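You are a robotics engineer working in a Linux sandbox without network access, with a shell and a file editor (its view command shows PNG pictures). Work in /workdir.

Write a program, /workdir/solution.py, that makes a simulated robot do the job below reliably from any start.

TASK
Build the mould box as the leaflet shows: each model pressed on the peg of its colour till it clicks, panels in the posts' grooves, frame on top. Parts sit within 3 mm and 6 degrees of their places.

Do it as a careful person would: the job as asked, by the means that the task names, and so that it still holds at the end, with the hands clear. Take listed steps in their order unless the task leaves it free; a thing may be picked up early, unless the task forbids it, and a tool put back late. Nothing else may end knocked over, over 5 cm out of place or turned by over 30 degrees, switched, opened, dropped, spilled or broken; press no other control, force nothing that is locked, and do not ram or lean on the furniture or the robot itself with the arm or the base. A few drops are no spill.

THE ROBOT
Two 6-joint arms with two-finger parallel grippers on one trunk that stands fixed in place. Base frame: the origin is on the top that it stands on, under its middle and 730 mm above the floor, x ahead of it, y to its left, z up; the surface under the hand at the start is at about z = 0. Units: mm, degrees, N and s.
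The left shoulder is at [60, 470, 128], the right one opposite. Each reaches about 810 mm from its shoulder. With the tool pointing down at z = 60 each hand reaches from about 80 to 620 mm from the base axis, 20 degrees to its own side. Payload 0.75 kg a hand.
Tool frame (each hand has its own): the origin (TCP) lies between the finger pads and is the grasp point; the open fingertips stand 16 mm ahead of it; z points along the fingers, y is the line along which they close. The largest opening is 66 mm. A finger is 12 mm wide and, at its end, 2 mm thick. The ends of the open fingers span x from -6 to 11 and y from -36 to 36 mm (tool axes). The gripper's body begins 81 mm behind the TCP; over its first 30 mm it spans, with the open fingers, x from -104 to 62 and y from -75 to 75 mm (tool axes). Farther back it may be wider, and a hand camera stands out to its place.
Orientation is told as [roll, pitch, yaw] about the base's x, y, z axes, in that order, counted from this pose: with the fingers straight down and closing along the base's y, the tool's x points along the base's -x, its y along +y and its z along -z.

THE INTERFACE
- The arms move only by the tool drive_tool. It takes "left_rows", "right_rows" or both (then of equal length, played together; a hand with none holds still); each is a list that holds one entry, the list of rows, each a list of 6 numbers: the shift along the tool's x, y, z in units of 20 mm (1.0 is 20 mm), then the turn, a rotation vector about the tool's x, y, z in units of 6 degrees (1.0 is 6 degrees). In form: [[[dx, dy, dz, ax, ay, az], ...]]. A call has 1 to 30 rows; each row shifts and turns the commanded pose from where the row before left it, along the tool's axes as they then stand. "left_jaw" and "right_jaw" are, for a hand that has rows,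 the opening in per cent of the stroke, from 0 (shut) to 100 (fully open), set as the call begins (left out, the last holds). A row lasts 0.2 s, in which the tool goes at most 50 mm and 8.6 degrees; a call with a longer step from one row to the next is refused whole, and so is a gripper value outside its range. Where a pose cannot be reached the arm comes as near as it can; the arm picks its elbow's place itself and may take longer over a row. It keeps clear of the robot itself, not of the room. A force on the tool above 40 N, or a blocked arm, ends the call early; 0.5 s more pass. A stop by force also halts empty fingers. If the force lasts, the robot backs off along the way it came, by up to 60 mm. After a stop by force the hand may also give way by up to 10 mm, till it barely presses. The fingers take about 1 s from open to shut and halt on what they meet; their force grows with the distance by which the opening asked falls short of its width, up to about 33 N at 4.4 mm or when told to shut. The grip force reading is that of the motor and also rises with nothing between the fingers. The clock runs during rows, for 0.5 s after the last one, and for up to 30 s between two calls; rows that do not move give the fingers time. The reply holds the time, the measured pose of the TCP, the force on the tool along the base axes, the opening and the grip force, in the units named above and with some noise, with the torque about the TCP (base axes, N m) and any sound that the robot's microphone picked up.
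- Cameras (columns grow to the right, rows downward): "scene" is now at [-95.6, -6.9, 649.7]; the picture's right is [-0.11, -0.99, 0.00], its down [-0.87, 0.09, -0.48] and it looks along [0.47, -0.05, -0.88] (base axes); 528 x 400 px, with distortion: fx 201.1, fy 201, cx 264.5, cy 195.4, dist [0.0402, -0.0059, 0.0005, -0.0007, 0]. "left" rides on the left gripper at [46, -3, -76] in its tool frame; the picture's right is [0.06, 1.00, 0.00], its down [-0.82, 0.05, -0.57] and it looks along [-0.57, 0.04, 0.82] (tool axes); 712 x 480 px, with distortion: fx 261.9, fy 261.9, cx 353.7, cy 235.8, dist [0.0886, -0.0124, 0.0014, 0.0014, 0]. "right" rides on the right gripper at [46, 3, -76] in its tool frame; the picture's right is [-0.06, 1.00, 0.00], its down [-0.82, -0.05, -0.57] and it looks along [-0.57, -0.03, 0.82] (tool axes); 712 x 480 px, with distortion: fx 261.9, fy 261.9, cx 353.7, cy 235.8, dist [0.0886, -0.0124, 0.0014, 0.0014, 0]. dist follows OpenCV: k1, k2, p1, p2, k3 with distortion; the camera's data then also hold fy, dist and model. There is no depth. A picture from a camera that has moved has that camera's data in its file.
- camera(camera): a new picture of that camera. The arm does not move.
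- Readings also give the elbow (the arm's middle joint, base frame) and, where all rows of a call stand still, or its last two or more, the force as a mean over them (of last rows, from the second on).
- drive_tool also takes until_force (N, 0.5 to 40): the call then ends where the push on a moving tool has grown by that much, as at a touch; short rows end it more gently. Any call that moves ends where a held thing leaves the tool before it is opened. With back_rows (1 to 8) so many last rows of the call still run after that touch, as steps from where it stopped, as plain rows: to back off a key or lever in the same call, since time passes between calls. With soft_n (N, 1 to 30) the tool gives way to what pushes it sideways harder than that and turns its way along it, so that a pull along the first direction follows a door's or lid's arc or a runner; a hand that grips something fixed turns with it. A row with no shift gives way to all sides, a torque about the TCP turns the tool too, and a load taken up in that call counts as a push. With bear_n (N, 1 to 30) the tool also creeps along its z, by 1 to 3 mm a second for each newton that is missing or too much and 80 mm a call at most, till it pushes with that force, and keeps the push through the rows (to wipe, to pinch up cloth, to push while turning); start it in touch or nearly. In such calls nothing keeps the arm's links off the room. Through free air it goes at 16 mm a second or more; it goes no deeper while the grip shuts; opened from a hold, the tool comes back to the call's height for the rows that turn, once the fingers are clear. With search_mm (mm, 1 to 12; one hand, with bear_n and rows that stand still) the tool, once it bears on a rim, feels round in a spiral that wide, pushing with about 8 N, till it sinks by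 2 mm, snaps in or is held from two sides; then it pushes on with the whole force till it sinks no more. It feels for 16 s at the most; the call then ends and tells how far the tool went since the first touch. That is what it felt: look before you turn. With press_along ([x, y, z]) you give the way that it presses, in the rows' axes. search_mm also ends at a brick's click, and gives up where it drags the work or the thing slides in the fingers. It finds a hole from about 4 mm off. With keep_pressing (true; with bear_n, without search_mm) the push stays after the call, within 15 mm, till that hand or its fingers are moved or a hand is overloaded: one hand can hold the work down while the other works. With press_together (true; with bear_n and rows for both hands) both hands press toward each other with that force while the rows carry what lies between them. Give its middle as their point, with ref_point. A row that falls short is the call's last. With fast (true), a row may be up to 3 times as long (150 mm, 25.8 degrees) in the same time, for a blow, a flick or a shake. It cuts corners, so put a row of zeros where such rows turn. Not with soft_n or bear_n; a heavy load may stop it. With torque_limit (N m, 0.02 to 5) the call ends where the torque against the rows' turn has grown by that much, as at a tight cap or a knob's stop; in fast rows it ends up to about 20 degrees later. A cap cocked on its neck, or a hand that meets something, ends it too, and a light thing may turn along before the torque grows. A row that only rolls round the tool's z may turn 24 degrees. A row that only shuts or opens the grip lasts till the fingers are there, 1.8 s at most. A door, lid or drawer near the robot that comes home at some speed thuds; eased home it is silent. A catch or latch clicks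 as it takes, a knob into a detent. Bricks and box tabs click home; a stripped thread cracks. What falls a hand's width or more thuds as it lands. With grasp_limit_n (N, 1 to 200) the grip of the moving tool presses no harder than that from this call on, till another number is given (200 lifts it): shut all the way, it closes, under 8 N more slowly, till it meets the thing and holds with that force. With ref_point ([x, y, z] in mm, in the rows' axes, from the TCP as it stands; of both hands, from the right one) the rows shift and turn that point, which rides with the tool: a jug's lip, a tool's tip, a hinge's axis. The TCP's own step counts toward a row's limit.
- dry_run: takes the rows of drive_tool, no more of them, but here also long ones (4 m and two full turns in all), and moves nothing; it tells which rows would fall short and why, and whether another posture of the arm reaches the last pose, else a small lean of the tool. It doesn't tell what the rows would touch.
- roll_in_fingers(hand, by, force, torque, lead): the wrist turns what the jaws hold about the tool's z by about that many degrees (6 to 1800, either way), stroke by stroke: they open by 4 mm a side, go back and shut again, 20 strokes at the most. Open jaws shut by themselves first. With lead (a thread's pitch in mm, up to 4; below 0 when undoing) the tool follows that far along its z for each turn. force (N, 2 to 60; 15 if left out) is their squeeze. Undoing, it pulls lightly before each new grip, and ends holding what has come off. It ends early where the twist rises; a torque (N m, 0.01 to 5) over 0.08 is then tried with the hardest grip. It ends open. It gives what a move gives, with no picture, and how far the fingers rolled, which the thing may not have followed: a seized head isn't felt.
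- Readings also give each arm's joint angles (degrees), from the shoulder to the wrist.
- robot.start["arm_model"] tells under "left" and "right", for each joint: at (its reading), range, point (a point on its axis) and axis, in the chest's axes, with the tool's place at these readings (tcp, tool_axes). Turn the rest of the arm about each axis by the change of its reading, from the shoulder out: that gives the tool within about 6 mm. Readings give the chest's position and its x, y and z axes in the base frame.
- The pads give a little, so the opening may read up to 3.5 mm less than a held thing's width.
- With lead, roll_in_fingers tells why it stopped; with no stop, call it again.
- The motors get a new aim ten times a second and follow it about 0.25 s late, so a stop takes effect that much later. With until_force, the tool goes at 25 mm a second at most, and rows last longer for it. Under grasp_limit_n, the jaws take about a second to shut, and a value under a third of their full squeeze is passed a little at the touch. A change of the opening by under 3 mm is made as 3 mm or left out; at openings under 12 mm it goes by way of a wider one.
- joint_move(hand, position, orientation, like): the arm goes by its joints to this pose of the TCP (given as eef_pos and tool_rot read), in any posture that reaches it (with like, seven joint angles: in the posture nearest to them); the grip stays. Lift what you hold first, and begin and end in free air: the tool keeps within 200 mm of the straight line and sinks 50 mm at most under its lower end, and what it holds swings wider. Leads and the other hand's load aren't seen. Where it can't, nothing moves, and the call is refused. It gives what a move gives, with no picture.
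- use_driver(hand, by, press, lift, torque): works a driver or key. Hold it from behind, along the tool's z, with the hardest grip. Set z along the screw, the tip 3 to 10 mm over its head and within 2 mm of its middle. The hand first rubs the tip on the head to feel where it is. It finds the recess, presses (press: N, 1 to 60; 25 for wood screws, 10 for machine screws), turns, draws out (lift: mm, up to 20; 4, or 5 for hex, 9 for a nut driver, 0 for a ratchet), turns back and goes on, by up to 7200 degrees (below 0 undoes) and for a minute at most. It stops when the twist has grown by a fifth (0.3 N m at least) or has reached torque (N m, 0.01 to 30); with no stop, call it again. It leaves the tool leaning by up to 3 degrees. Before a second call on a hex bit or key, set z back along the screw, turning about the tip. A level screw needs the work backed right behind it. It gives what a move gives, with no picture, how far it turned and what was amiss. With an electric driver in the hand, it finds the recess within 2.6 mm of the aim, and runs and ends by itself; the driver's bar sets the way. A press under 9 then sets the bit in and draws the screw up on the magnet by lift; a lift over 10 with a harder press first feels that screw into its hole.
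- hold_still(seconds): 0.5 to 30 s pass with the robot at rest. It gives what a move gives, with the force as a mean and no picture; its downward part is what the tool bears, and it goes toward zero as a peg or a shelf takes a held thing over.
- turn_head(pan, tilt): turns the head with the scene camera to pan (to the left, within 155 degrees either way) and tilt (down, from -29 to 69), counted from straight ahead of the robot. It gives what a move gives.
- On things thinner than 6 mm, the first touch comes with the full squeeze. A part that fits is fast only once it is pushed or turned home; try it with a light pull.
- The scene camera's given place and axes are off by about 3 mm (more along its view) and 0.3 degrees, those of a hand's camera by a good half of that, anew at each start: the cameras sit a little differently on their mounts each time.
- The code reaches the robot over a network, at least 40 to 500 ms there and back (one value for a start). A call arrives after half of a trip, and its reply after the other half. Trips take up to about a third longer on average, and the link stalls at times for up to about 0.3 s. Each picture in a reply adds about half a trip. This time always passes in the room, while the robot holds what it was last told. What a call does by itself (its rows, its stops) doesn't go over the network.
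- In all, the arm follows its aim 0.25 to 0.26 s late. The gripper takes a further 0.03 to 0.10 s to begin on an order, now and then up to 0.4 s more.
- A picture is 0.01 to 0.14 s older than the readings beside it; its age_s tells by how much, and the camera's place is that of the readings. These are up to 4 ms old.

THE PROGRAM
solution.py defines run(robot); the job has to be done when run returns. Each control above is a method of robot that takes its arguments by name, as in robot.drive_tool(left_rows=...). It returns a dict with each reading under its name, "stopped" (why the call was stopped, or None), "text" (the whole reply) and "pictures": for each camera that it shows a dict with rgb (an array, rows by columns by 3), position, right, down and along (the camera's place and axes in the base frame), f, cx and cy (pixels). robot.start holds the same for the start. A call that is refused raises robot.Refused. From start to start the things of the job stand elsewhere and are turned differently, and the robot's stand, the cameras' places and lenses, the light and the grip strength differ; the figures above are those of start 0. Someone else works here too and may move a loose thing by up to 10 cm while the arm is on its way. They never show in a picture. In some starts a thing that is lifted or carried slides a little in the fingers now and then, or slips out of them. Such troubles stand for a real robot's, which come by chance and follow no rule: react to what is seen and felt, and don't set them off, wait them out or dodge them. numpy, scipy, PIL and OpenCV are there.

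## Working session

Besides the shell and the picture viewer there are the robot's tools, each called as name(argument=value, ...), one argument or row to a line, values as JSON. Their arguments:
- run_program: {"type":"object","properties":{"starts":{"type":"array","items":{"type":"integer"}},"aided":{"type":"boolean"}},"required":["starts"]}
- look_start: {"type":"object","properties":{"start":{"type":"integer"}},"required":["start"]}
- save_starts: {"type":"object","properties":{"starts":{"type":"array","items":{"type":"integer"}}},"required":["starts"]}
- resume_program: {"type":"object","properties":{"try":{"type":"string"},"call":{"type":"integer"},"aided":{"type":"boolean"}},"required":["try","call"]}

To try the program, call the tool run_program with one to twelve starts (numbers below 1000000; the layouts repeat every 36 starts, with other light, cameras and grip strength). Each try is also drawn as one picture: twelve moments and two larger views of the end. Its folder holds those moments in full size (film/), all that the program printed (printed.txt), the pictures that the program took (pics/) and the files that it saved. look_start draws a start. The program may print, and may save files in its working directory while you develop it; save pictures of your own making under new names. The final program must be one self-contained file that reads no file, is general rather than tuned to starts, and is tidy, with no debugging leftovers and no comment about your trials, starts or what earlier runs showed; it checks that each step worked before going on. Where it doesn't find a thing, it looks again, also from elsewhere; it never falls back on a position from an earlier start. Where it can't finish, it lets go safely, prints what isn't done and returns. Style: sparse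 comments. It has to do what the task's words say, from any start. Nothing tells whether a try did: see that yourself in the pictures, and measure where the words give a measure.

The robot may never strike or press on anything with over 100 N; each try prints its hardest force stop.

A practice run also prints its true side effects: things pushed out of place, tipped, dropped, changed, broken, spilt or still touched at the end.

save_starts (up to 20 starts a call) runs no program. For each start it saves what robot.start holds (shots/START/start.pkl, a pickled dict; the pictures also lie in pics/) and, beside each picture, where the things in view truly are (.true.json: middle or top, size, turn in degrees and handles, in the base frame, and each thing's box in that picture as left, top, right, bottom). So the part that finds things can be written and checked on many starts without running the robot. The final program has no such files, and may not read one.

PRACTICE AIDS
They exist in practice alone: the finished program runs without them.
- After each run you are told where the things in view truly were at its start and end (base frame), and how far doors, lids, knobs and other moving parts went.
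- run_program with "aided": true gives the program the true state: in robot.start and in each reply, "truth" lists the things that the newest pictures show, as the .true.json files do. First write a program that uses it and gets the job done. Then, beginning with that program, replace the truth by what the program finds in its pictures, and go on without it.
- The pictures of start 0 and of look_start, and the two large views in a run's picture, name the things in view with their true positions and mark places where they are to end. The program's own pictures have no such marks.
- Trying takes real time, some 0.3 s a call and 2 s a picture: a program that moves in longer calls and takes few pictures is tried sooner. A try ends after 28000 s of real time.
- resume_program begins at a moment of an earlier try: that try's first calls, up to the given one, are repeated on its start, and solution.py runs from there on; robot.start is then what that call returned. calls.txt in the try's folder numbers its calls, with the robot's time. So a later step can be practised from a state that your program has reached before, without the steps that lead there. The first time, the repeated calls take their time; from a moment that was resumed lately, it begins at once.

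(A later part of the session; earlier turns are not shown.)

```bash
cd /workdir && ls -la . src dev
```

```text
.:
total 48
drwxr-xr-x  9 agent agent 4096 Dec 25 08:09 .
drwxr-xr-x 22 root  root  4096 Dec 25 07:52 ..
drwxr-xr-x  2 agent agent 4096 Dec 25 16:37 dev
drwxr-xr-x  2 agent agent 4096 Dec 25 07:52 pics
drwxr-xr-x 18 agent agent 4096 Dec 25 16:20 runs
drwxr-xr-x 38 agent agent 4096 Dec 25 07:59 shots
-rw-r--r--  1 agent agent 5494 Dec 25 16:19 solution.py
drwxr-xr-x  2 agent agent 4096 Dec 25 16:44 src
drwxr-xr-x  3 agent agent 4096 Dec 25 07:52 start0
drwxr-xr-x  2 agent agent 4096 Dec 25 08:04 view

dev:
total 988
drwxr-xr-x 2 agent agent   4096 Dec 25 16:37 .
drwxr-xr-x 9 agent agent   4096 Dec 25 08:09 ..
-rw-r--r-- 1 agent agent   2212 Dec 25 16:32 bundle.py
-rw-r--r-- 1 agent agent   1729 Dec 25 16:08 calfit.py
-rw-r--r-- 1 agent agent 895105 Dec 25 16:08 calset.pkl
-rw-r--r-- 1 agent agent   1670 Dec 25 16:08 calset.py
-rw-r--r-- 1 agent agent   1328 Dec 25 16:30 core.py
-rw-r--r-- 1 agent agent   1002 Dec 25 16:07 fric.py
-rw-r--r-- 1 agent agent   1136 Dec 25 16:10 fric2.py
-rw-r--r-- 1 agent agent   1377 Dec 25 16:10 fric3.py
-rw-r--r-- 1 agent agent   1319 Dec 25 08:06 gbase.py
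-rw-r--r-- 1 agent agent   1196 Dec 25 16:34 ggrip.py
-rw-r--r-- 1 agent agent   1811 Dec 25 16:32 gmodel.py
-rw-r--r-- 1 agent agent    936 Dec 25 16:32 gpost.py
-rw-r--r-- 1 agent agent   2117 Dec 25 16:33 grest.py
-rw-r--r-- 1 agent agent   2946 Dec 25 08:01 lib0.py
-rw-r--r-- 1 agent agent   3819 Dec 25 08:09 lib1.py
-rw-r--r-- 1 agent agent    421 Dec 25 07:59 m1.py
-rw-r--r-- 1 agent agent   1789 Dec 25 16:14 mock.py
-rw-r--r-- 1 agent agent    545 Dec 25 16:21 noise.py
-rw-r--r-- 1 agent agent    764 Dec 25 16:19 ramp.py
-rw-r--r-- 1 agent agent   2001 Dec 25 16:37 scn.py
-rw-r--r-- 1 agent agent    703 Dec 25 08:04 show.py
-rw-r--r-- 1 agent agent    362 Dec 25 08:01 t.py
-rw-r--r-- 1 agent agent    578 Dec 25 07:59 tab.py
-rw-r--r-- 1 agent agent    878 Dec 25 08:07 top.py
-rw-r--r-- 1 agent agent   4330 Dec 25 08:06 v0.py
-rw-r--r-- 1 agent agent    175 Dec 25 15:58 watch.py

src:
total 52
drwxr-xr-x 2 agent agent 4096 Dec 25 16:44 .
drwxr-xr-x 9 agent agent 4096 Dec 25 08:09 ..
-rw-r--r-- 1 agent agent 3366 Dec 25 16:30 a_math.py
-rw-r--r-- 1 agent agent 5369 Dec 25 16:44 b_shape.py
-rw-r--r-- 1 agent agent 8717 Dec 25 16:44 c_parts.py
-rw-r--r-- 1 agent agent 7885 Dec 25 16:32 d_view.py
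-rw-r--r-- 1 agent agent 8696 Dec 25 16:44 e_plan.py
```

```bash
cd /workdir && cat src/a_math.py src/b_shape.py src/c_parts.py
```

```text
"""Builds the mould box: models on their pegs, posts, long panels, short panels, frame."""
import itertools

import cv2
import numpy as np
from scipy.optimize import least_squares
from scipy.spatial import ConvexHull
from scipy.spatial.transform import Rotation

norm = np.linalg.norm
inv = np.linalg.inv


# ---------------------------------------------------------------- poses (mm, degrees)

def turn(axis, angle):
    a = np.radians(np.asarray(angle, float))
    i, j = (axis + 1) % 3, (axis + 2) % 3
    T = np.zeros(a.shape + (4, 4))
    T[..., axis, axis] = T[..., 3, 3] = 1
    T[..., i, i] = T[..., j, j] = np.cos(a)
    T[..., j, i], T[..., i, j] = np.sin(a), -np.sin(a)
    return T


def rx(angle):
    return turn(0, angle)


def ry(angle):
    return turn(1, angle)


def rz(angle):
    return turn(2, angle)


def pose(R, p):
    T = np.eye(4)
    T[:3, :3], T[:3, 3] = R, p
    return T


def shift(x=0.0, y=0.0, z=0.0):
    return pose(np.eye(3), (x, y, z))


def twist(d):
    return pose(Rotation.from_rotvec(np.radians(d[3:])).as_matrix(), d[:3])


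def untwist(T):
    return np.r_[T[:3, 3], Rotation.from_matrix(T[:3, :3]).as_rotvec(degrees=True)]


def apply(T, points):
    offset = T[..., None, :3, 3] if T.ndim > 2 else T[:3, 3]
    return np.asarray(points, float) @ np.swapaxes(T[..., :3, :3], -1, -2) + offset


def nudge(T, d):
    """T shifted along, and turned about its own origin round, the world's axes."""
    return pose(twist(d)[:3, :3] @ T[:3, :3], T[:3, 3] + d[:3])


def change(A, B):
    """The nudge that takes A to B."""
    return np.r_[B[:3, 3] - A[:3, 3], untwist(B @ inv(A))[3:]]


def heading(v):
    return np.degrees(np.arctan2(v[1], v[0]))


def angle_between(a, b):
    return np.degrees(np.arctan2(norm(np.cross(a, b)), np.dot(a, b)))


# ---------------------------------------------------------------- arm kinematics

DOWN = ry(180)
UPPER, FORE, HAND, CRANK = 305.85, 300.0, 199.7, 11.23
LIMITS = np.array([[-170, 170], [-100, 66], [26, 172], [-168, 168], [14, 120], [-168, 168]])


def links(sign, q):
    q = np.asarray(q, float)
    waist = shift(60, -470 * sign, 128) @ rz(sign * q[..., 0])
    shoulder = waist @ ry(q[..., 1])
    elbow = shoulder @ shift(59.55, 0, 300) @ ry(q[..., 2])
    forearm = elbow @ shift(z=FORE) @ rz(sign * q[..., 3])
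    wrist = forearm @ ry(q[..., 4])
    return waist, shoulder, elbow, forearm, wrist, wrist @ shift(z=HAND) @ rz(sign * q[..., 5])


def forward(sign, q):
    return links(sign, q)[-1]


def inverse(sign, T):
    d = T[..., :3, 3] - T[..., :3, 2] * HAND - [60, -470 * sign, 128]
    waist = np.degrees(np.arctan2(d[..., 1], d[..., 0]))
    bend = np.arccos(np.clip(((d * d).sum(-1) - UPPER ** 2 - FORE ** 2) / (2 * UPPER * FORE), -1, 1))
    lean = np.arctan2(np.hypot(d[..., 0], d[..., 1]), d[..., 2])
    lean = np.degrees(lean - np.arctan2(FORE * np.sin(bend), UPPER + FORE * np.cos(bend)))
    bend = np.degrees(bend)
    M = ry(-lean - bend) @ rz(-waist) @ T
    return np.stack([sign * waist, lean - CRANK, bend + CRANK,
                     sign * np.degrees(np.arctan2(M[..., 1, 2], M[..., 0, 2])),
                     np.degrees(np.arccos(np.clip(M[..., 2, 2], -1, 1))),
                     sign * np.degrees(np.arctan2(M[..., 2, 1], -M[..., 2, 0]))], -1)


def within_limits(q):
    return np.minimum(q - LIMITS[:, 0], LIMITS[:, 1] - q).min(-1)


# ---------------------------------------------------------------- shapes

def segment(a, b, spacing):
    """Points along a straight edge, each with the piece of edge that it stands for."""
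    a, b = np.array(a, float), np.array(b, float)
    n = max(2, int(norm(b - a) / spacing))
    t = (np.arange(n) + 0.75) / (n + 0.5)
    return np.c_[a + (b - a) * t[:, None], np.tile((b - a) / n, (n, 1))]


def outline(corners, z, spacing):
    return np.vstack([segment((*a, z), (*b, z), spacing) for a, b in zip(corners, np.roll(corners, -1, 0))])


def prism(corners, z0, z1, spacing):
    uprights = [segment((*c, z0), (*c, z1), 1.5 * spacing) for c in corners]
    return np.vstack([outline(corners, z0, spacing), outline(corners, z1, spacing)] + uprights)


def rectangle(hx, hy, x=0.0, y=0.0):
    return np.array([(-hx, -hy), (hx, -hy), (hx, hy), (-hx, hy)], float) + (x, y)


def circle(r, z, n, x=0.0, y=0.0):
    step = 2 * np.pi / n
    c, s = r * np.cos(np.arange(n) * step), r * np.sin(np.arange(n) * step)
    return np.c_[x + c, y + s, np.full(n, z), -s * step, c * step, np.zeros(n)]


def block(x0, x1, y0, y1, z0, z1):
    return np.array(list(itertools.product((x0, x1), (y0, y1), (z0, z1))), float)


class Lathe:
    """A round body on the z axis through (x, y), given as (radius, height) from the bottom up."""

    def __init__(self, profile, x=0.0, y=0.0):
        self.profile, self.centre = np.array(profile, float), np.array([x, y, 0.0])

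    def hulls(self):
        rings = [circle(r, z, 12)[:, :3] + self.centre for r, z in self.profile]
        return [np.vstack([a, b]) for a, b in zip(rings, rings[1:]) if abs(a[0, 2] - b[0, 2]) > 0.3]

    def edges(self, eye):
        """Creases and contour as seen from eye."""
        eye = eye - self.centre
        p = np.vstack([[0, self.profile[0, 1]], self.profile, [0, self.profile[-1, 1]]])
        along = np.diff(p, axis=0)
        length = norm(along, axis=1)
        normal = along[:, ::-1] * [1, -1] / length[:, None]
        found = []
        for (r, z), below, above in zip(self.profile, normal, normal[1:]):
            ring = circle(r, z, int(10 + 2.4 * r))
            facing = np.c_[ring[:, :2] @ eye[:2] / r - r, np.full(len(ring), eye[2] - z)]
            a, b = facing @ below > 0, facing @ above > 0
            found.append(ring[(a != b) | (a & b & (below @ above < 0.75))])
        for start, d, n, size in zip(p, along, normal, length):
            cosine = (start[0] * n[0] - n[1] * (eye[2] - start[1])) / (n[0] * np.hypot(*eye[:2]) + 1e-9)
            if abs(cosine) < 1 and size > 1.2:
                for a in np.arctan2(eye[1], eye[0]) + np.arccos(cosine) * np.array([1, -1]):
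                    ends = [(r * np.cos(a), r * np.sin(a), z) for r, z in (start, start + d)]
                    found.append(segment(*ends, 1.5))
        return np.vstack(found) + np.r_[self.centre, 0, 0, 0]


def planes(points):
    return np.unique(ConvexHull(points).equations.round(4), axis=0)


class Shape:
    """Edges to look for, and convex pieces that hide what lies behind them."""

    def __init__(self, lines=np.zeros((0, 6)), hulls=(), lathes=(), grey=1.0):
        self.lines, self.lathes, self.grey = lines, lathes, grey
        self.hulls = list(hulls) + [h for lathe in lathes for h in lathe.hulls()]
        faces = [planes(h) for h in self.hulls]
        self.first = np.cumsum([0] + [len(f) for f in faces])[:-1]
        self.faces = np.vstack(faces)
        self.corners = np.vstack(self.hulls)
        self.low, self.high = self.corners.min(0), self.corners.max(0)
        self.middle = (self.low + self.high) / 2

    def hides(self, eye, points, margin=-0.12):
        at_eye = self.faces[:, :3] @ eye + self.faces[:, 3] - margin
        rate = (points - eye) @ self.faces[:, :3].T
        t = -at_eye / np.where(abs(rate) < 1e-9, 1e-9, rate)
        enters = np.maximum.reduceat(np.where(rate <= -1e-9, t, 0), self.first, axis=1)
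        leaves = np.minimum.reduceat(np.where(rate > -1e-9, t, 1), self.first, axis=1)
        return (np.maximum(enters, 0) < np.minimum(leaves, 1)).any(1)

    def edges(self, eye):
        found = np.vstack([self.lines] + [lathe.edges(eye) for lathe in self.lathes])
        return found[~self.hides(eye, found[:, :3])]


class Group:
    """Shapes that stand fixed to each other, seen as one."""

    grey = 0.8

    def __init__(self, members):
        self.members = [(shape, T, inv(T)) for shape, T in members]

    def hides(self, eye, points, margin=-0.12):
        return np.any([shape.hides(apply(back, eye), apply(back, points), margin)
                       for shape, _, back in self.members], 0)

    def edges(self, eye):
        found = []
        for shape, T, back in self.members:
            own = shape.edges(apply(back, eye))
            found.append(np.c_[apply(T, own[:, :3]), own[:, 3:] @ T[:3, :3].T])
        found = np.vstack(found)
        return found[~self.hides(eye, found[:, :3])]


def box(x0, x1, y0, y1, z0, z1):
    """A piece of bulk to keep clear of: pose, half sizes, radius round its z."""
    return shift((x0 + x1) / 2, (y0 + y1) / 2, (z0 + z1) / 2), abs(np.array([x1 - x0, y1 - y0, z1 - z0])) / 2, 0


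def drum(r, z0, z1, x=0.0, y=0.0):
    return shift(x, y, (z0 + z1) / 2), np.array([0, 0, (z1 - z0) / 2]), r


def moved(T, bulk):
    return [(T @ at, half, r) for at, half, r in bulk]


# ---------------------------------------------------------------- the kit

BASE_TOP, SOCKET, PEG, PIN, WALL = 15.0, 10.0, 7.5, 9.0, 52.0
CORNERS = rectangle(70, 50)
PEGS = {"red": -38.0, "purple": 0.0, "yellow": 38.0}
PAD_MIDDLE, TIP = 2.5, 16.0


class Grip:
    """The tool's pose on a part: the pads pinch at point, with the fingertips overhang beyond it."""

    def __init__(self, point, turned, overhang, width, cost):
        self.T = shift(*point) @ turned @ DOWN @ shift(-PAD_MIDDLE, 0, overhang - TIP)
        self.width, self.cost = width, cost
        self.opening = min(width + 15, 66)


class Kind:
    """What is known of one sort of thing.

    rests: how it can lie on a level top; same: its symmetries; seats: its places on the base;
    entry: how far above a seat it begins to engage."""

    def __init__(self, name, colour, shape, bulk, rests=(np.eye(4),), same=(np.eye(4),), grips=(), seats=(), entry=0.0):
        self.name, self.colour, self.shape, self.bulk = name, colour, shape, bulk
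        self.same, self.grips, self.seats, self.entry = np.array(same), grips, seats, entry
        self.rests = []
        for R in rests:
            x, y, _ = apply(R, shape.middle)
            self.rests.append(shift(-x, -y, -apply(R, shape.corners)[:, 2].min()) @ R)


def base_kind():
    hole = 11.5
    lines = [prism(rectangle(95, 75), -BASE_TOP, 0, 4)]
    lines += [prism(rectangle(hole, hole, *corner), -SOCKET + 0.3, 0, 2) for corner in CORNERS]
    lines += [circle(12, 0.4, 32, x) for x in PEGS.values()]
    hulls = [block(hole - 70, 70 - hole, -75, 75, -BASE_TOP, 0), block(-95, 95, hole - 50, 50 - hole, -BASE_TOP, 0)]
    for k in (1, -1):
        hulls += [block(-95, 95, k * 75, k * (50 + hole), -BASE_TOP, 0), block(k * 95, k * (70 + hole), -75, 75, -BASE_TOP, 0)]
    bulk = [box(-95, 95, -75, 75, -BASE_TOP, 0)] + [drum(3, 0, PEG, x) for x in PEGS.values()]
    return Kind("base", "purple", Shape(np.vstack(lines), hulls), bulk)


def model_kind(name, colour, profile, tilt, pinch, bulk):
    width = 2 * np.interp(pinch, *np.array(profile).T[::-1])
    costs = {0: 0.3, 20: 0.2, 38: 0, 45: 0, 52: 0.1, 60: 0.5, 75: 0.3, 90: 0, 110: 0.5, 135: 1}
    grips = [Grip((0, 0, pinch), ry(side * lean), 7, width, cost)
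             for lean, cost in costs.items() for side in ((1, -1) if lean else (1,))]
    return Kind(name, colour, Shape(lathes=[Lathe(profile)], grey=0.4), bulk, (ry(tilt), np.eye(4), rx(180)),
                rz(np.arange(0, 360, 15)), grips, [shift(PEGS[colour])], PEG)


def post_kind():
    h, w, d, top = 11, 3.2, 6.1, WALL + SOCKET
    section = np.array([(-h, -h), (h, -h), (h, -w), (d, -w), (d, w), (h, w), (h, h), (w, h), (w, d), (-w, d), (-w, h), (-h, h)])
    hulls = [block(-h, d, -h, d, 0, top), block(0, h, -h, -w, 0, top), block(-h, -w, 0, h, 0, top), block(w, h, w, h, 0, top)]
    pin = Lathe([(4.5, top), (4.5, top + PIN - 1.2), (3.3, top + PIN)])
    costs = {0: 0, -15: 0.2, -30: 0.6, -42: 1.2, -50: 2, 15: 0.6, 30: 1.8, 45: 2.6, 90: 1, -90: 1}
    grips = [Grip((0, 0, 51), rz(yaw) @ ry(lean), 9, 22, cost) for yaw in (0, 90, 180, 270) for lean, cost in costs.items()]
    return Kind("post", "dark", Shape(prism(section, 0, top, 2), hulls, [pin]),
                [box(-h, h, -h, h, 0, top), drum(4.5, top, top + PIN)],
                [np.eye(4)] + [ry(90) @ rz(a) for a in (0, 90, 180, 270)], grips=grips,
                seats=[shift(*corner, -SOCKET) @ rz(90 * i) for i, corner in enumerate(CORNERS)], entry=SOCKET)


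def panel_kind(name, half, seats):
    extent = (-half, half, -2.5, 2.5, 0, WALL)
    flip = shift(z=WALL) @ ry(180)
    costs = {0: 0, -15: 0.2, -30: 0.6, -42: 1.4, 15: 0.3, 30: 0.9, 42: 1.8}
    grips = [Grip((x, 0, WALL - 11), ry(lean), 9, 5, cost + abs(x) / 25)
             for x in (0, -18, 18) for lean, cost in costs.items()]
    return Kind(name, "blue", Shape(prism(rectangle(half, 2.5), 0, WALL, 3), [block(*extent)], grey=0.5), [box(*extent)],
                (np.eye(4), rx(90)), (np.eye(4), rz(180), flip, flip @ rz(180)), grips, seats, WALL)


def frame_kind():
    top = 10.7
    pieces = [(12, 12, *corner) for corner in CORNERS]
    bars = [(58, 7, 0, 50), (58, 7, 0, -50), (7, 38, 70, 0), (7, 38, -70, 0)]
    lines = [prism(rectangle(*piece), 0, top, 3) for piece in pieces] + [circle(5.2, top, 16, *corner) for corner in CORNERS]
    lines += [outline(rectangle(*bar), z, 4) for bar in bars for z in (0.2, top - 0.2)]
    extents = [(x - hx, x + hx, y - hy, y + hy, 0, top) for hx, hy, x, y in pieces + bars]
    flip = shift(z=top) @ ry(180)
    grips = [Grip(point, rz(yaw + back) @ ry(lean), 3.2 - abs(lean) / 25, 14, cost + abs(lean) / 25)
             for point, yaw, cost in (((0, 50, 5), 0, 0), ((70, 0, 5), 90, 0.6))
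             for back in (0, 180) for lean in (0, -15, 15, -28, 28)]
    return Kind("frame", "orange", Shape(np.vstack(lines), [block(*e) for e in extents], grey=0.5), [box(*e) for e in extents],
                same=(np.eye(4), rz(180), flip, flip @ rz(180)), grips=grips, seats=[shift(z=WALL)], entry=PIN)


def leaflet_kind():
    cells = [segment((0, y, 14), (0, y, 276), 10) for y in (-101, 1, 102)] + [segment((0, -200, 146), (0, 200, 146), 10)]
    squares = [outline(rectangle(*r), 0, 6)[:, [2, 1, 0, 5, 4, 3]] for r in ((149, 209, 155, 0), (36, 44, 70, -150))]
    lines = np.vstack(cells + squares)
    lean = ry(26.5)
    shape = Shape(np.c_[apply(lean, lines[:, :3]), apply(lean, lines[:, 3:])], [apply(lean, block(0.3, 3, -211, 211, 0, 305))])
    return Kind("leaflet", "orange", shape, moved(lean, [box(-4, 110, -216, 216, 0, 310)]))


BASE, POST, FRAME, LEAFLET = base_kind(), post_kind(), frame_kind(), leaflet_kind()
MODELS = [
    model_kind("cask", "purple", [(8, 0), (8, 9), (10, 9), (11.8, 16), (12.1, 22), (11.8, 28), (10, 35)],
               79, 22, [drum(12.1, 0, 35)]),
    model_kind("buoy", "red", [(8, 0), (8, 9), (12.2, 12), (12.8, 15.5), (12.2, 19), (7, 22), (3.5, 33), (4.4, 34), (3, 39)],
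               90, 15.5, [drum(12.8, 0, 21), drum(6.5, 21, 39)]),
    model_kind("capstan", "yellow", [(8, 0), (8, 9), (12, 9), (12, 13), (8, 15), (6.1, 22), (7, 28), (11.3, 30), (11.4, 34), (6, 36)],
               93, 12, [drum(12, 0, 36)]),
]
LONG = panel_kind("long panel", 63.5, [shift(0, y) for y in (-50, 50)])
SHORT = panel_kind("short panel", 43.5, [shift(x) @ rz(90) for x in (-70, 70)])
RACK = Kind("slotted block", "blue", Shape(prism(rectangle(36, 72), 0, 22, 4), [block(-36, 36, -72, 72, 0, 22)], grey=0.5),
            [box(-36, 36, -72, 72, 0, 22)])
SLOTS = [(kind, shift(0, y, 8)) for kind, y in ((SHORT, -54), (SHORT, -18), (LONG, 18), (LONG, 54))]


# ---------------------------------------------------------------- the robot's own bulk

# a finger from its tip back: z, x from and to, y of the inner and the outer face
FINGER = np.array([(16, -1.5, 6.5, 0, 1.5), (-30, -19, 20, 3.5, 20), (-45, -25, 29, 4.5, 24),
                   (-55, -29, 32, 5.3, 25), (-64, -29, 30, 6, 25), (-75, -29, 22, 6, 25)])
BODY = np.array([(x, y, -85, 19) for x in (-21, 0, 19) for y in np.linspace(-66, 66, 7)]
                + [(0, y, -103, 34) for y in (-52, -18, 18, 52)]
                + [(48, 0, -79, 19), (-87, 0, -119, 42), (-50, 0, -120, 27), (0, 0, -135, 46), (0, 0, -170, 48)])


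def finger_shape(opening):
    one = np.array([(x, y + opening / 2, z) for z, *sizes in FINGER for x in sizes[:2] for y in sizes[2:]])
    return Shape(hulls=[one, one * [1, -1, 1]])


def finger_balls(opening):
    balls = []
    for z in (14.5, 11, 6, 0, -7, -15, -24, -34, -45, -57):
        x0, x1, y0, y1 = (np.interp(-z, -FINGER[:, 0], column) for column in FINGER.T[1:])
        r = (y1 - y0) / 2
        balls += [(x, side * (opening / 2 + y0 + r), z, r) for x in np.linspace(x0 + r, x1 - r, 3) for side in (1, -1)]
    return np.array(balls)


def arm_balls(sign, q):
    """Centres and radii of balls round the upper arm (the first five), forearm and wrist."""
    _, shoulder, elbow, _, wrist, _ = links(sign, q)
    centres = [apply(shoulder, [(0, 0, 20), (0, 0, 110), (0, 0, 180), (0, 0, 250), (25, 0, 300)]),
               apply(elbow, [(0, 0, z) for z in (0, 60, 120, 180, 240)]), apply(wrist, [(0, 0, 0)])]
    return np.concatenate(centres, -2), np.array([60, 36, 36, 36, 50, 52, 42, 36, 42, 46, 52.0])


PLINTHS = [piece for y in (-470, 470) for piece in (drum(108, 0, 22, 60, y), drum(72, 0, 150, 60, y), box(-130, 20, y - 58, y + 58, 0, 75))]
MAST = [drum(50, 0, 70)] + moved(shift(z=50) @ ry(-9), [box(-30, 30, -30, 30, 0, 700)])
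SURROUNDINGS = [box(-300, 900, -900, -580, 0, 900), box(552, 900, -600, -270, 0, 135), box(585, 900, -600, 900, 0, 60),
                box(190, 600, 462, 900, 0, 70), box(470, 900, 520, 1000, 0, 270)]
```

```bash
cd /workdir && cat src/d_view.py src/e_plan.py
```

```text
# ---------------------------------------------------------------- pictures

OPPONENT = np.array([[0.577, 0.577, 0.577], [0.707, -0.707, 0], [0.408, 0.408, -0.816]], np.float32)


def camera_pose(picture):
    R = np.c_[picture["right"], picture["down"], picture["along"]]
    return pose(Rotation.from_matrix(R).as_matrix(), picture["position"])


class View:
    """One picture, its camera's pose T, and the things known to stand in the way."""

    def __init__(self, picture, T=None):
        self.rgb = cv2.GaussianBlur(picture["rgb"].astype(np.float32), (0, 0), 0.7)
        self.image = self.rgb @ OPPONENT.T
        self.size = np.array(self.rgb.shape[1::-1])
        self.f = np.array([picture["f"], picture["fy"]])
        self.c = np.array([picture["cx"], picture["cy"]])
        self.dist = np.array(picture["dist"], float)
        self.T = camera_pose(picture) if T is None else T
        self.blockers = []
        self.grain = 1.0 + 1.6 * np.median(norm(np.diff(self.image, axis=1), axis=2))
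        self.ridges = {}

    def project(self, points):
        p = (points - self.T[:3, 3]) @ self.T[:3, :3]
        depth = np.maximum(p[..., 2], 1e-3)
        x, y = p[..., 0] / depth, p[..., 1] / depth
        r = np.minimum(x * x + y * y, 4)
        k1, k2, p1, p2, k3 = self.dist
        return np.stack([x * k + 2 * p1 * x * y + p2 * (r + 2 * x * x),
                         y * k + p1 * (r + 2 * y * y) + 2 * p2 * x * y], -1) * self.f + self.c

    def rays(self, pixels):
        K = np.array([[self.f[0], 0, self.c[0]], [0, self.f[1], self.c[1]], [0, 0, 1]])
        flat = cv2.undistortPointsIter(np.array(pixels, float).reshape(-1, 1, 2), K, self.dist, None, None, (3, 20, 1e-6))
        return np.c_[flat[:, 0], np.ones(len(flat))] @ self.T[:3, :3].T

    def on_plane(self, pixels, z):
        d = self.rays(pixels)
        return self.T[:3, 3] + d * ((z - self.T[2, 3]) / np.minimum(d[:, 2], -1e-3))[:, None]

    def scale(self, point):
        """Millimetres per pixel."""
        return max((point - self.T[:3, 3]) @ self.T[:3, 2], 20.0) / self.f[0]

    def sees(self, points, but=None):
        uv = self.project(points)
        seen = ((uv > 3) & (uv < self.size - 4)).all(1)
        for shape, T, margin in self.blockers:
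            if seen.any() and T is not but:
                back = inv(T)
                seen[seen] = ~shape.hides(apply(back, self.T[:3, 3]), apply(back, points[seen]), margin)
        return seen

    def edges(self, shape, T, but=None):
        """The shape's visible edge points (own frame), with their pixels, normals and lengths in the picture."""
        found = shape.edges(apply(inv(T), self.T[:3, 3]))
        found = found[self.sees(apply(T, found[:, :3]), but)]
        uv = self.project(apply(T, found[:, :3]))
        along = self.project(apply(T, found[:, :3] + 0.1 * found[:, 3:])) - uv
        length = norm(along, axis=1) + 1e-9
        return found[:, :3], uv, along[:, ::-1] * [1, -1] / length[:, None], np.minimum(10 * length, 8)

    def nearest_edges(self, uv, normal, reach, grey):
        """Distance along each normal to the likeliest edge, and its strength over the grain."""
        t = np.arange(-reach - 1, reach + 1.01, 0.5)
        line = uv[:, None] + normal[:, None] * t[:, None]
        side = (normal[:, ::-1] * [1, -1])[:, None]
        samples = [cv2.remap(self.image, (line + k * side).astype(np.float32), None, cv2.INTER_LINEAR,
                             borderMode=cv2.BORDER_REPLICATE) for k in (-1, 0, 1)]
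        profile = sum(samples) * np.array([grey, 1, 1]) / 3
        slope, t = norm(profile[:, 2:] - profile[:, :-2], axis=2), t[1:-1]
        peak = (slope[:, 1:-1] >= slope[:, :-2]) & (slope[:, 1:-1] > slope[:, 2:])
        capped = np.minimum(slope[:, 1:-1], 4 * self.grain) + 0.15 * slope[:, 1:-1]
        i = np.argmax(capped * peak * np.exp(-0.5 * (t[1:-1] / (0.7 * reach)) ** 2), 1) + 1
        row = np.arange(len(i))
        a, b, c = slope[row, i - 1], slope[row, i], slope[row, i + 1]
        fine = np.clip(0.25 * (c - a) / np.maximum(2 * b - a - c, 1e-6), -0.25, 0.25)
        return t[i] + fine, b * peak[row, i - 1] / self.grain

    def ridge(self, grey):
        """Edge strength for eight directions, for trying many poses at once."""
        if grey not in self.ridges:
            image = self.image * np.array([grey, 1, 1], np.float32)
            gx, gy = (cv2.Sobel(image, -1, i, 1 - i) / 8 for i in (1, 0))
            xx, xy, yy = (gx * gx).sum(2), (gx * gy).sum(2), (gy * gy).sum(2)
            maps = []
            for a in np.arange(8) * np.pi / 8:
                aligned = (xx - yy) * np.cos(2 * a) + 2 * xy * np.sin(2 * a)
                maps.append(cv2.GaussianBlur(aligned / (xx + yy + 2 * self.grain ** 2), (0, 0), 0.7))
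            self.ridges[grey] = np.array(maps, np.float32)
        return self.ridges[grey]

    def support(self, shape, uv, normal):
        way = np.round(np.arctan2(normal[:, 1], normal[:, 0]) * 8 / np.pi).astype(int) % 8
        at = np.clip(np.round(uv).astype(int), 0, self.size - 1)
        return self.ridge(shape.grey)[way, at[..., 1], at[..., 0]]


class Fit:
    """A pose, the share of the expected edges that the pictures show there, and their length in pixels."""

    def __init__(self, T, share, length):
        self.T, self.share, self.length = T, share, length
        self.evidence = (share - 0.3) * length


def fit(views, shape, T, slack, prior=None, reaches=(4, 2.5, 1.5, 1.5), but=None):
    """Lays the shape's edges on the pictures'. slack: the spread of the pose about prior, per world axis."""
    prior, weight = T if prior is None else prior, 1 / np.array(slack, float) ** 2
    for reach in reaches:
        terms = []
        for view in views:
            points, uv, normal, length = view.edges(shape, T, but)
            if len(points):
                miss, strength = view.nearest_edges(uv, normal, reach, shape.grey)
                world = apply(T, points)
                moves = [np.tile(e, (len(world), 1)) for e in np.eye(3)]
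                moves += [np.cross(np.radians(e), world - T[:3, 3]) for e in np.eye(3)]
                J = [((view.project(world + 0.01 * m) - uv) * normal).sum(1) * 100 for m in moves]
                terms.append(np.c_[np.array(J).T, miss, strength, length])
        if sum(map(len, terms)) < 8:
            return Fit(T, 0.0, 0.0)
        terms = np.vstack(terms)
        J, (miss, strength, length) = terms[:, :6], terms[:, 6:].T
        trust = np.clip((strength - 0.7) / 2.5, 0, 1) * length / (1 + length.sum() / 1500)
        d, back = np.zeros(6), change(T, prior)
        for width in reach * np.array([0.7, 0.45, 0.3, 0.25, 0.25]):
            w = trust / (1 + ((miss - J @ d) / width) ** 2)
            d = np.linalg.solve(J.T @ (J * w[:, None]) + np.diag(weight), J.T @ (w * miss) + weight * back)
        T = nudge(T, d)
        met = np.clip(strength - 0.6, 0, 1) * np.exp(-((miss - J @ d) / 0.9) ** 2)
    return Fit(T, met @ length / length.sum(), length.sum())


def search(view, shape, turns, span, but=None):
    """Slides each of the poses over the level by up to span; returns the best place of each, best first."""
    step = 1.4 * view.scale(turns[0][:3, 3])
    line = np.arange(-int(span / step), int(span / step) + 1) * step
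    grid = np.array([(x, y, 0) for x in line for y in line])
    ranked = []
    for T in turns:
        points, uv, normal, length = view.edges(shape, T, but)
        if len(points) >= 12:
            skip = int(2 * len(points) / min(length.sum(), 400)) + 1
            pixels = view.project(apply(T, points[::skip]) + grid[:, None])
            score = view.support(shape, pixels, normal[::skip]) @ length[::skip] * skip
            ranked.append((score.max(), shift(*grid[score.argmax()]) @ T))
    return sorted(ranked, key=lambda entry: -entry[0])


# ---------------------------------------------------------------- planning

class Trouble(Exception):
    """A step didn't come out as it should."""


class Bulk:
    def __init__(self, pieces):
        T = np.array([piece[0] for piece in pieces])
        self.axes, self.centre = T[:, :3, :3], T[:, :3, 3]
        self.half, self.round = np.array([piece[1] for piece in pieces]), np.array([piece[2] for piece in pieces])
        self.extent = np.einsum("kij,kj->ki", abs(self.axes), self.half + self.round[:, None] * [1, 1, 0])

    def gap(self, centres, radii):
        """The least distance from each set of balls, as far as it is under 40 mm."""
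        low, high = centres.min((0, 1)) - radii.max() - 40, centres.max((0, 1)) + radii.max() + 40
        k = ((self.centre + self.extent > low) & (self.centre - self.extent < high)).all(1)
        if not k.any():
            return np.full(len(centres), 40.0)
        out = abs((centres.reshape(-1, 3) - self.centre[k, None]) @ self.axes[k]) - self.half[k, None]
        side = np.hypot(np.maximum(out[..., 0], 0), np.maximum(out[..., 1], 0)) - self.round[k, None]
        side += np.minimum(out[..., :2].max(-1), 0)
        d = np.hypot(np.maximum(side, 0), np.maximum(out[..., 2], 0)) + np.minimum(np.maximum(side, out[..., 2]), 0)
        return np.minimum((d.min(0).reshape(centres.shape[:2]) - radii).min(1), 40)


def line(sign, A, B):
    """Joint angles along the straight way from A to B."""
    d = change(A, B)
    n = int(max(norm(d[:3]) / 8, norm(d[3:]) / 3)) + 1
    return inverse(sign, np.array([nudge(A, d * t) for t in np.linspace(0, 1, n + 1)]))


def lifted(T, heights):
    raised = np.repeat(T[None], len(heights), 0)
    raised[:, 2, 3] += heights
    return raised


class Space:
    """The room that one arm has among the given bulk."""

    def __init__(self, sign, bulk):
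        self.sign = sign
        self.round_hand, self.round_arm = Bulk(bulk + PLINTHS), Bulk(bulk)
        self.fingers = {}

    def room(self, q, opening, load=None):
        """Per posture, the gap to the nearest thing and the gap to the table."""
        if opening not in self.fingers:
            self.fingers[opening] = np.vstack([finger_balls(opening), BODY])
        balls = self.fingers[opening] if load is None else np.vstack([self.fingers[opening], load])
        T = forward(self.sign, q)
        hand, (arm, radii) = apply(T, balls[:, :3]), arm_balls(self.sign, q)
        own = norm(apply(T, BODY[::2, :3])[:, :, None] - arm[:, None, :5], axis=-1) - radii[:5] - BODY[::2, 3:]
        gap = np.min([self.round_hand.gap(hand, balls[:, 3]), self.round_arm.gap(arm, radii), own.min((1, 2))], 0)
        return gap, (hand[..., 2] - balls[:, 3]).min(1)

    def rate(self, T, opening, lift, need=1.0):
        """The cost of working at T and going straight up from there; infinite where that can't be done."""
        q = inverse(self.sign, lifted(T, np.linspace(0, lift, 4)))
        spare = within_limits(q).min()
        if spare < 0:
            return np.inf
        gap, height = self.room(q, opening)
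        if gap.min() < need or height[0] < 0.3:
            return np.inf
        lean, roll = angle_between(T[:3, 2], (0, 0, -1)), np.degrees(np.arcsin(abs(T[2, 1])))
        return (lean / 50) ** 2 + (roll / 12) ** 2 + 3 * max(0, 1 - (gap.min() - need) / 12) ** 2 + max(0, 1 - spare / 12) ** 2

    def above(self, T, opening, load):
        """The pose straight over T from which to travel."""
        heights = np.linspace(0, np.clip(185 - T[2, 3], 0, 150), 12)
        column = lifted(T, heights)
        q = inverse(self.sign, column)
        gap = self.room(q, opening)[0]
        good = (within_limits(q) > -2) & (gap >= min(gap[0], 10) - 3)
        good[0] = True
        return column[len(good) - 1 if good.all() else good.argmin() - 1]

    def route(self, a, b, opening, load):
        """Postures to pass, from a to b, that keep the arm and its load clear."""
        at_ends = np.minimum(*self.room(np.array([a, b]), opening, load)) - 2
        ends = forward(self.sign, np.array([a, b]))[:, :3, 3]

        def free(p, q, margin):
            path = np.linspace(p, q, int((abs(q - p) * [1, 1, 1, 0.4, 0.4, 0.3]).max() / 2) + 3)
            away = norm(forward(self.sign, path)[:, None, :3, 3] - ends, axis=-1)
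            return (np.minimum(*self.room(path, opening, load)) >= np.minimum(margin, (at_ends + away / 5).min(1))).all()

        random = np.random.default_rng(0)
        for margin in (24, 14):
            if free(a, b, margin):
                return [a, b]
            for spread in np.linspace(0.25, 1.5, 120):
                shares = [0.5] if random.random() < 0.5 else [0.1, 0.9]
                step = spread * ([0, -14, 0, 0, 0, 0] + random.normal(size=(len(shares), 6)) * [6, 12, 16, 15, 15, 40])
                stops = [a, *np.clip(a + np.outer(shares, b - a) + step, *LIMITS.T), b]
                if all(free(p, q, margin) for p, q in zip(stops, stops[1:])):
                    return stops
        raise Trouble("no free way for the arm")

    def viewpoints(self, target, distance, leans=(0, 20, 35), need=15):
        """Tool poses that show the target above the fingers, with their costs and postures."""
        poses = np.array([shift(*target) @ rz(way) @ ry(lean) @ rz(yaw - way) @ DOWN @ shift(-8, 0, -distance)
                          for lean in leans for way in range(0, 360 if lean else 1, 45) for yaw in range(0, 360, 30)])
        q = inverse(self.sign, poses)
        keep = within_limits(q) > 4
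        if keep.any():
            keep[keep] = np.minimum(*self.room(q[keep], 66)) > need
        return poses[keep], q[keep]


class Carry:
    """One move of a part by one arm: the grip (in the part's own frame) and where the part goes."""

    def __init__(self, cost, sign, grip, hold, goal, seat=None):
        self.cost, self.sign, self.grip, self.hold, self.goal, self.seat = cost, sign, grip, hold, goal, seat


class Planner:
    """Finds how to bring a part to one of its seats, by way of a free place on the table if need be."""

    def __init__(self, kind, spaces, source_lift):
        self.kind, self.spaces, self.source_lift = kind, spaces, source_lift
        self.grips = [grip for _ in kind.same for grip in kind.grips]
        self.holds = np.array([S @ grip.T for S in kind.same for grip in kind.grips])
        self.own_cost = np.array([grip.cost for grip in self.grips])

    def costs(self, T, lift, wanted=None):
        """Per arm and hold, the cost of having the part at T."""
        tools = T @ self.holds
        table = np.full((2, len(tools)), np.inf)
        for row, space in enumerate(self.spaces):
            likely = (tools[:, 2, 2] < -0.5) & (abs(tools[:, 2, 1]) < 0.48) & (within_limits(inverse(space.sign, tools)) > 0)
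            for i in np.flatnonzero(likely if wanted is None else likely & wanted[row]):
                table[row, i] = space.rate(tools[i], self.grips[i].opening, lift)
        return table

    def to_seats(self, seats):
        """Per arm and hold: the least cost of seating the part, and which seat and symmetry gives it."""
        same, count = self.kind.same, len(self.kind.grips)
        tables = np.array([self.costs(T, self.kind.entry + 22) for T in seats]).reshape(len(seats), 2, len(same), count)
        best = tables.transpose(1, 3, 0, 2).reshape(2, count, -1)
        return np.tile(best.min(2), len(same)), np.tile(best.argmin(2), len(same))

    def plan(self, T, seats, spots):
        start = self.costs(T, self.source_lift) + self.own_cost / 2
        end, which = self.to_seats(list(seats.values()))
        end = end + self.own_cost / 2
        row, i = np.unravel_index((start + end).argmin(), start.shape)
        seat, turned = divmod(which[row, i], len(self.kind.same))
        key = list(seats)[seat]
        goal = seats[key] @ self.kind.same[turned] @ self.grips[i].T @ inv(self.holds[i])
        best = Carry(start[row, i] + end[row, i], self.spaces[row].sign, self.grips[i], self.holds[i], goal, key)
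        if not np.isfinite(start).any() or not np.isfinite(end).any():
            return best
        wanted = (start < start.min() + 2.5) | (end < end.min() + 2.5)
        for penalty, spot in spots:
            if 4 + penalty + start.min() + end.min() > best.cost - 0.3:
                break
            there = self.costs(spot, 40, wanted) + self.own_cost / 2
            row, i = np.unravel_index((start + there).argmin(), start.shape)
            cost = 4 + penalty + start[row, i] + there[row, i] + (there + end).min()
            if cost < best.cost:
                best = Carry(cost, self.spaces[row].sign, self.grips[i], self.holds[i], spot)
        return best
```

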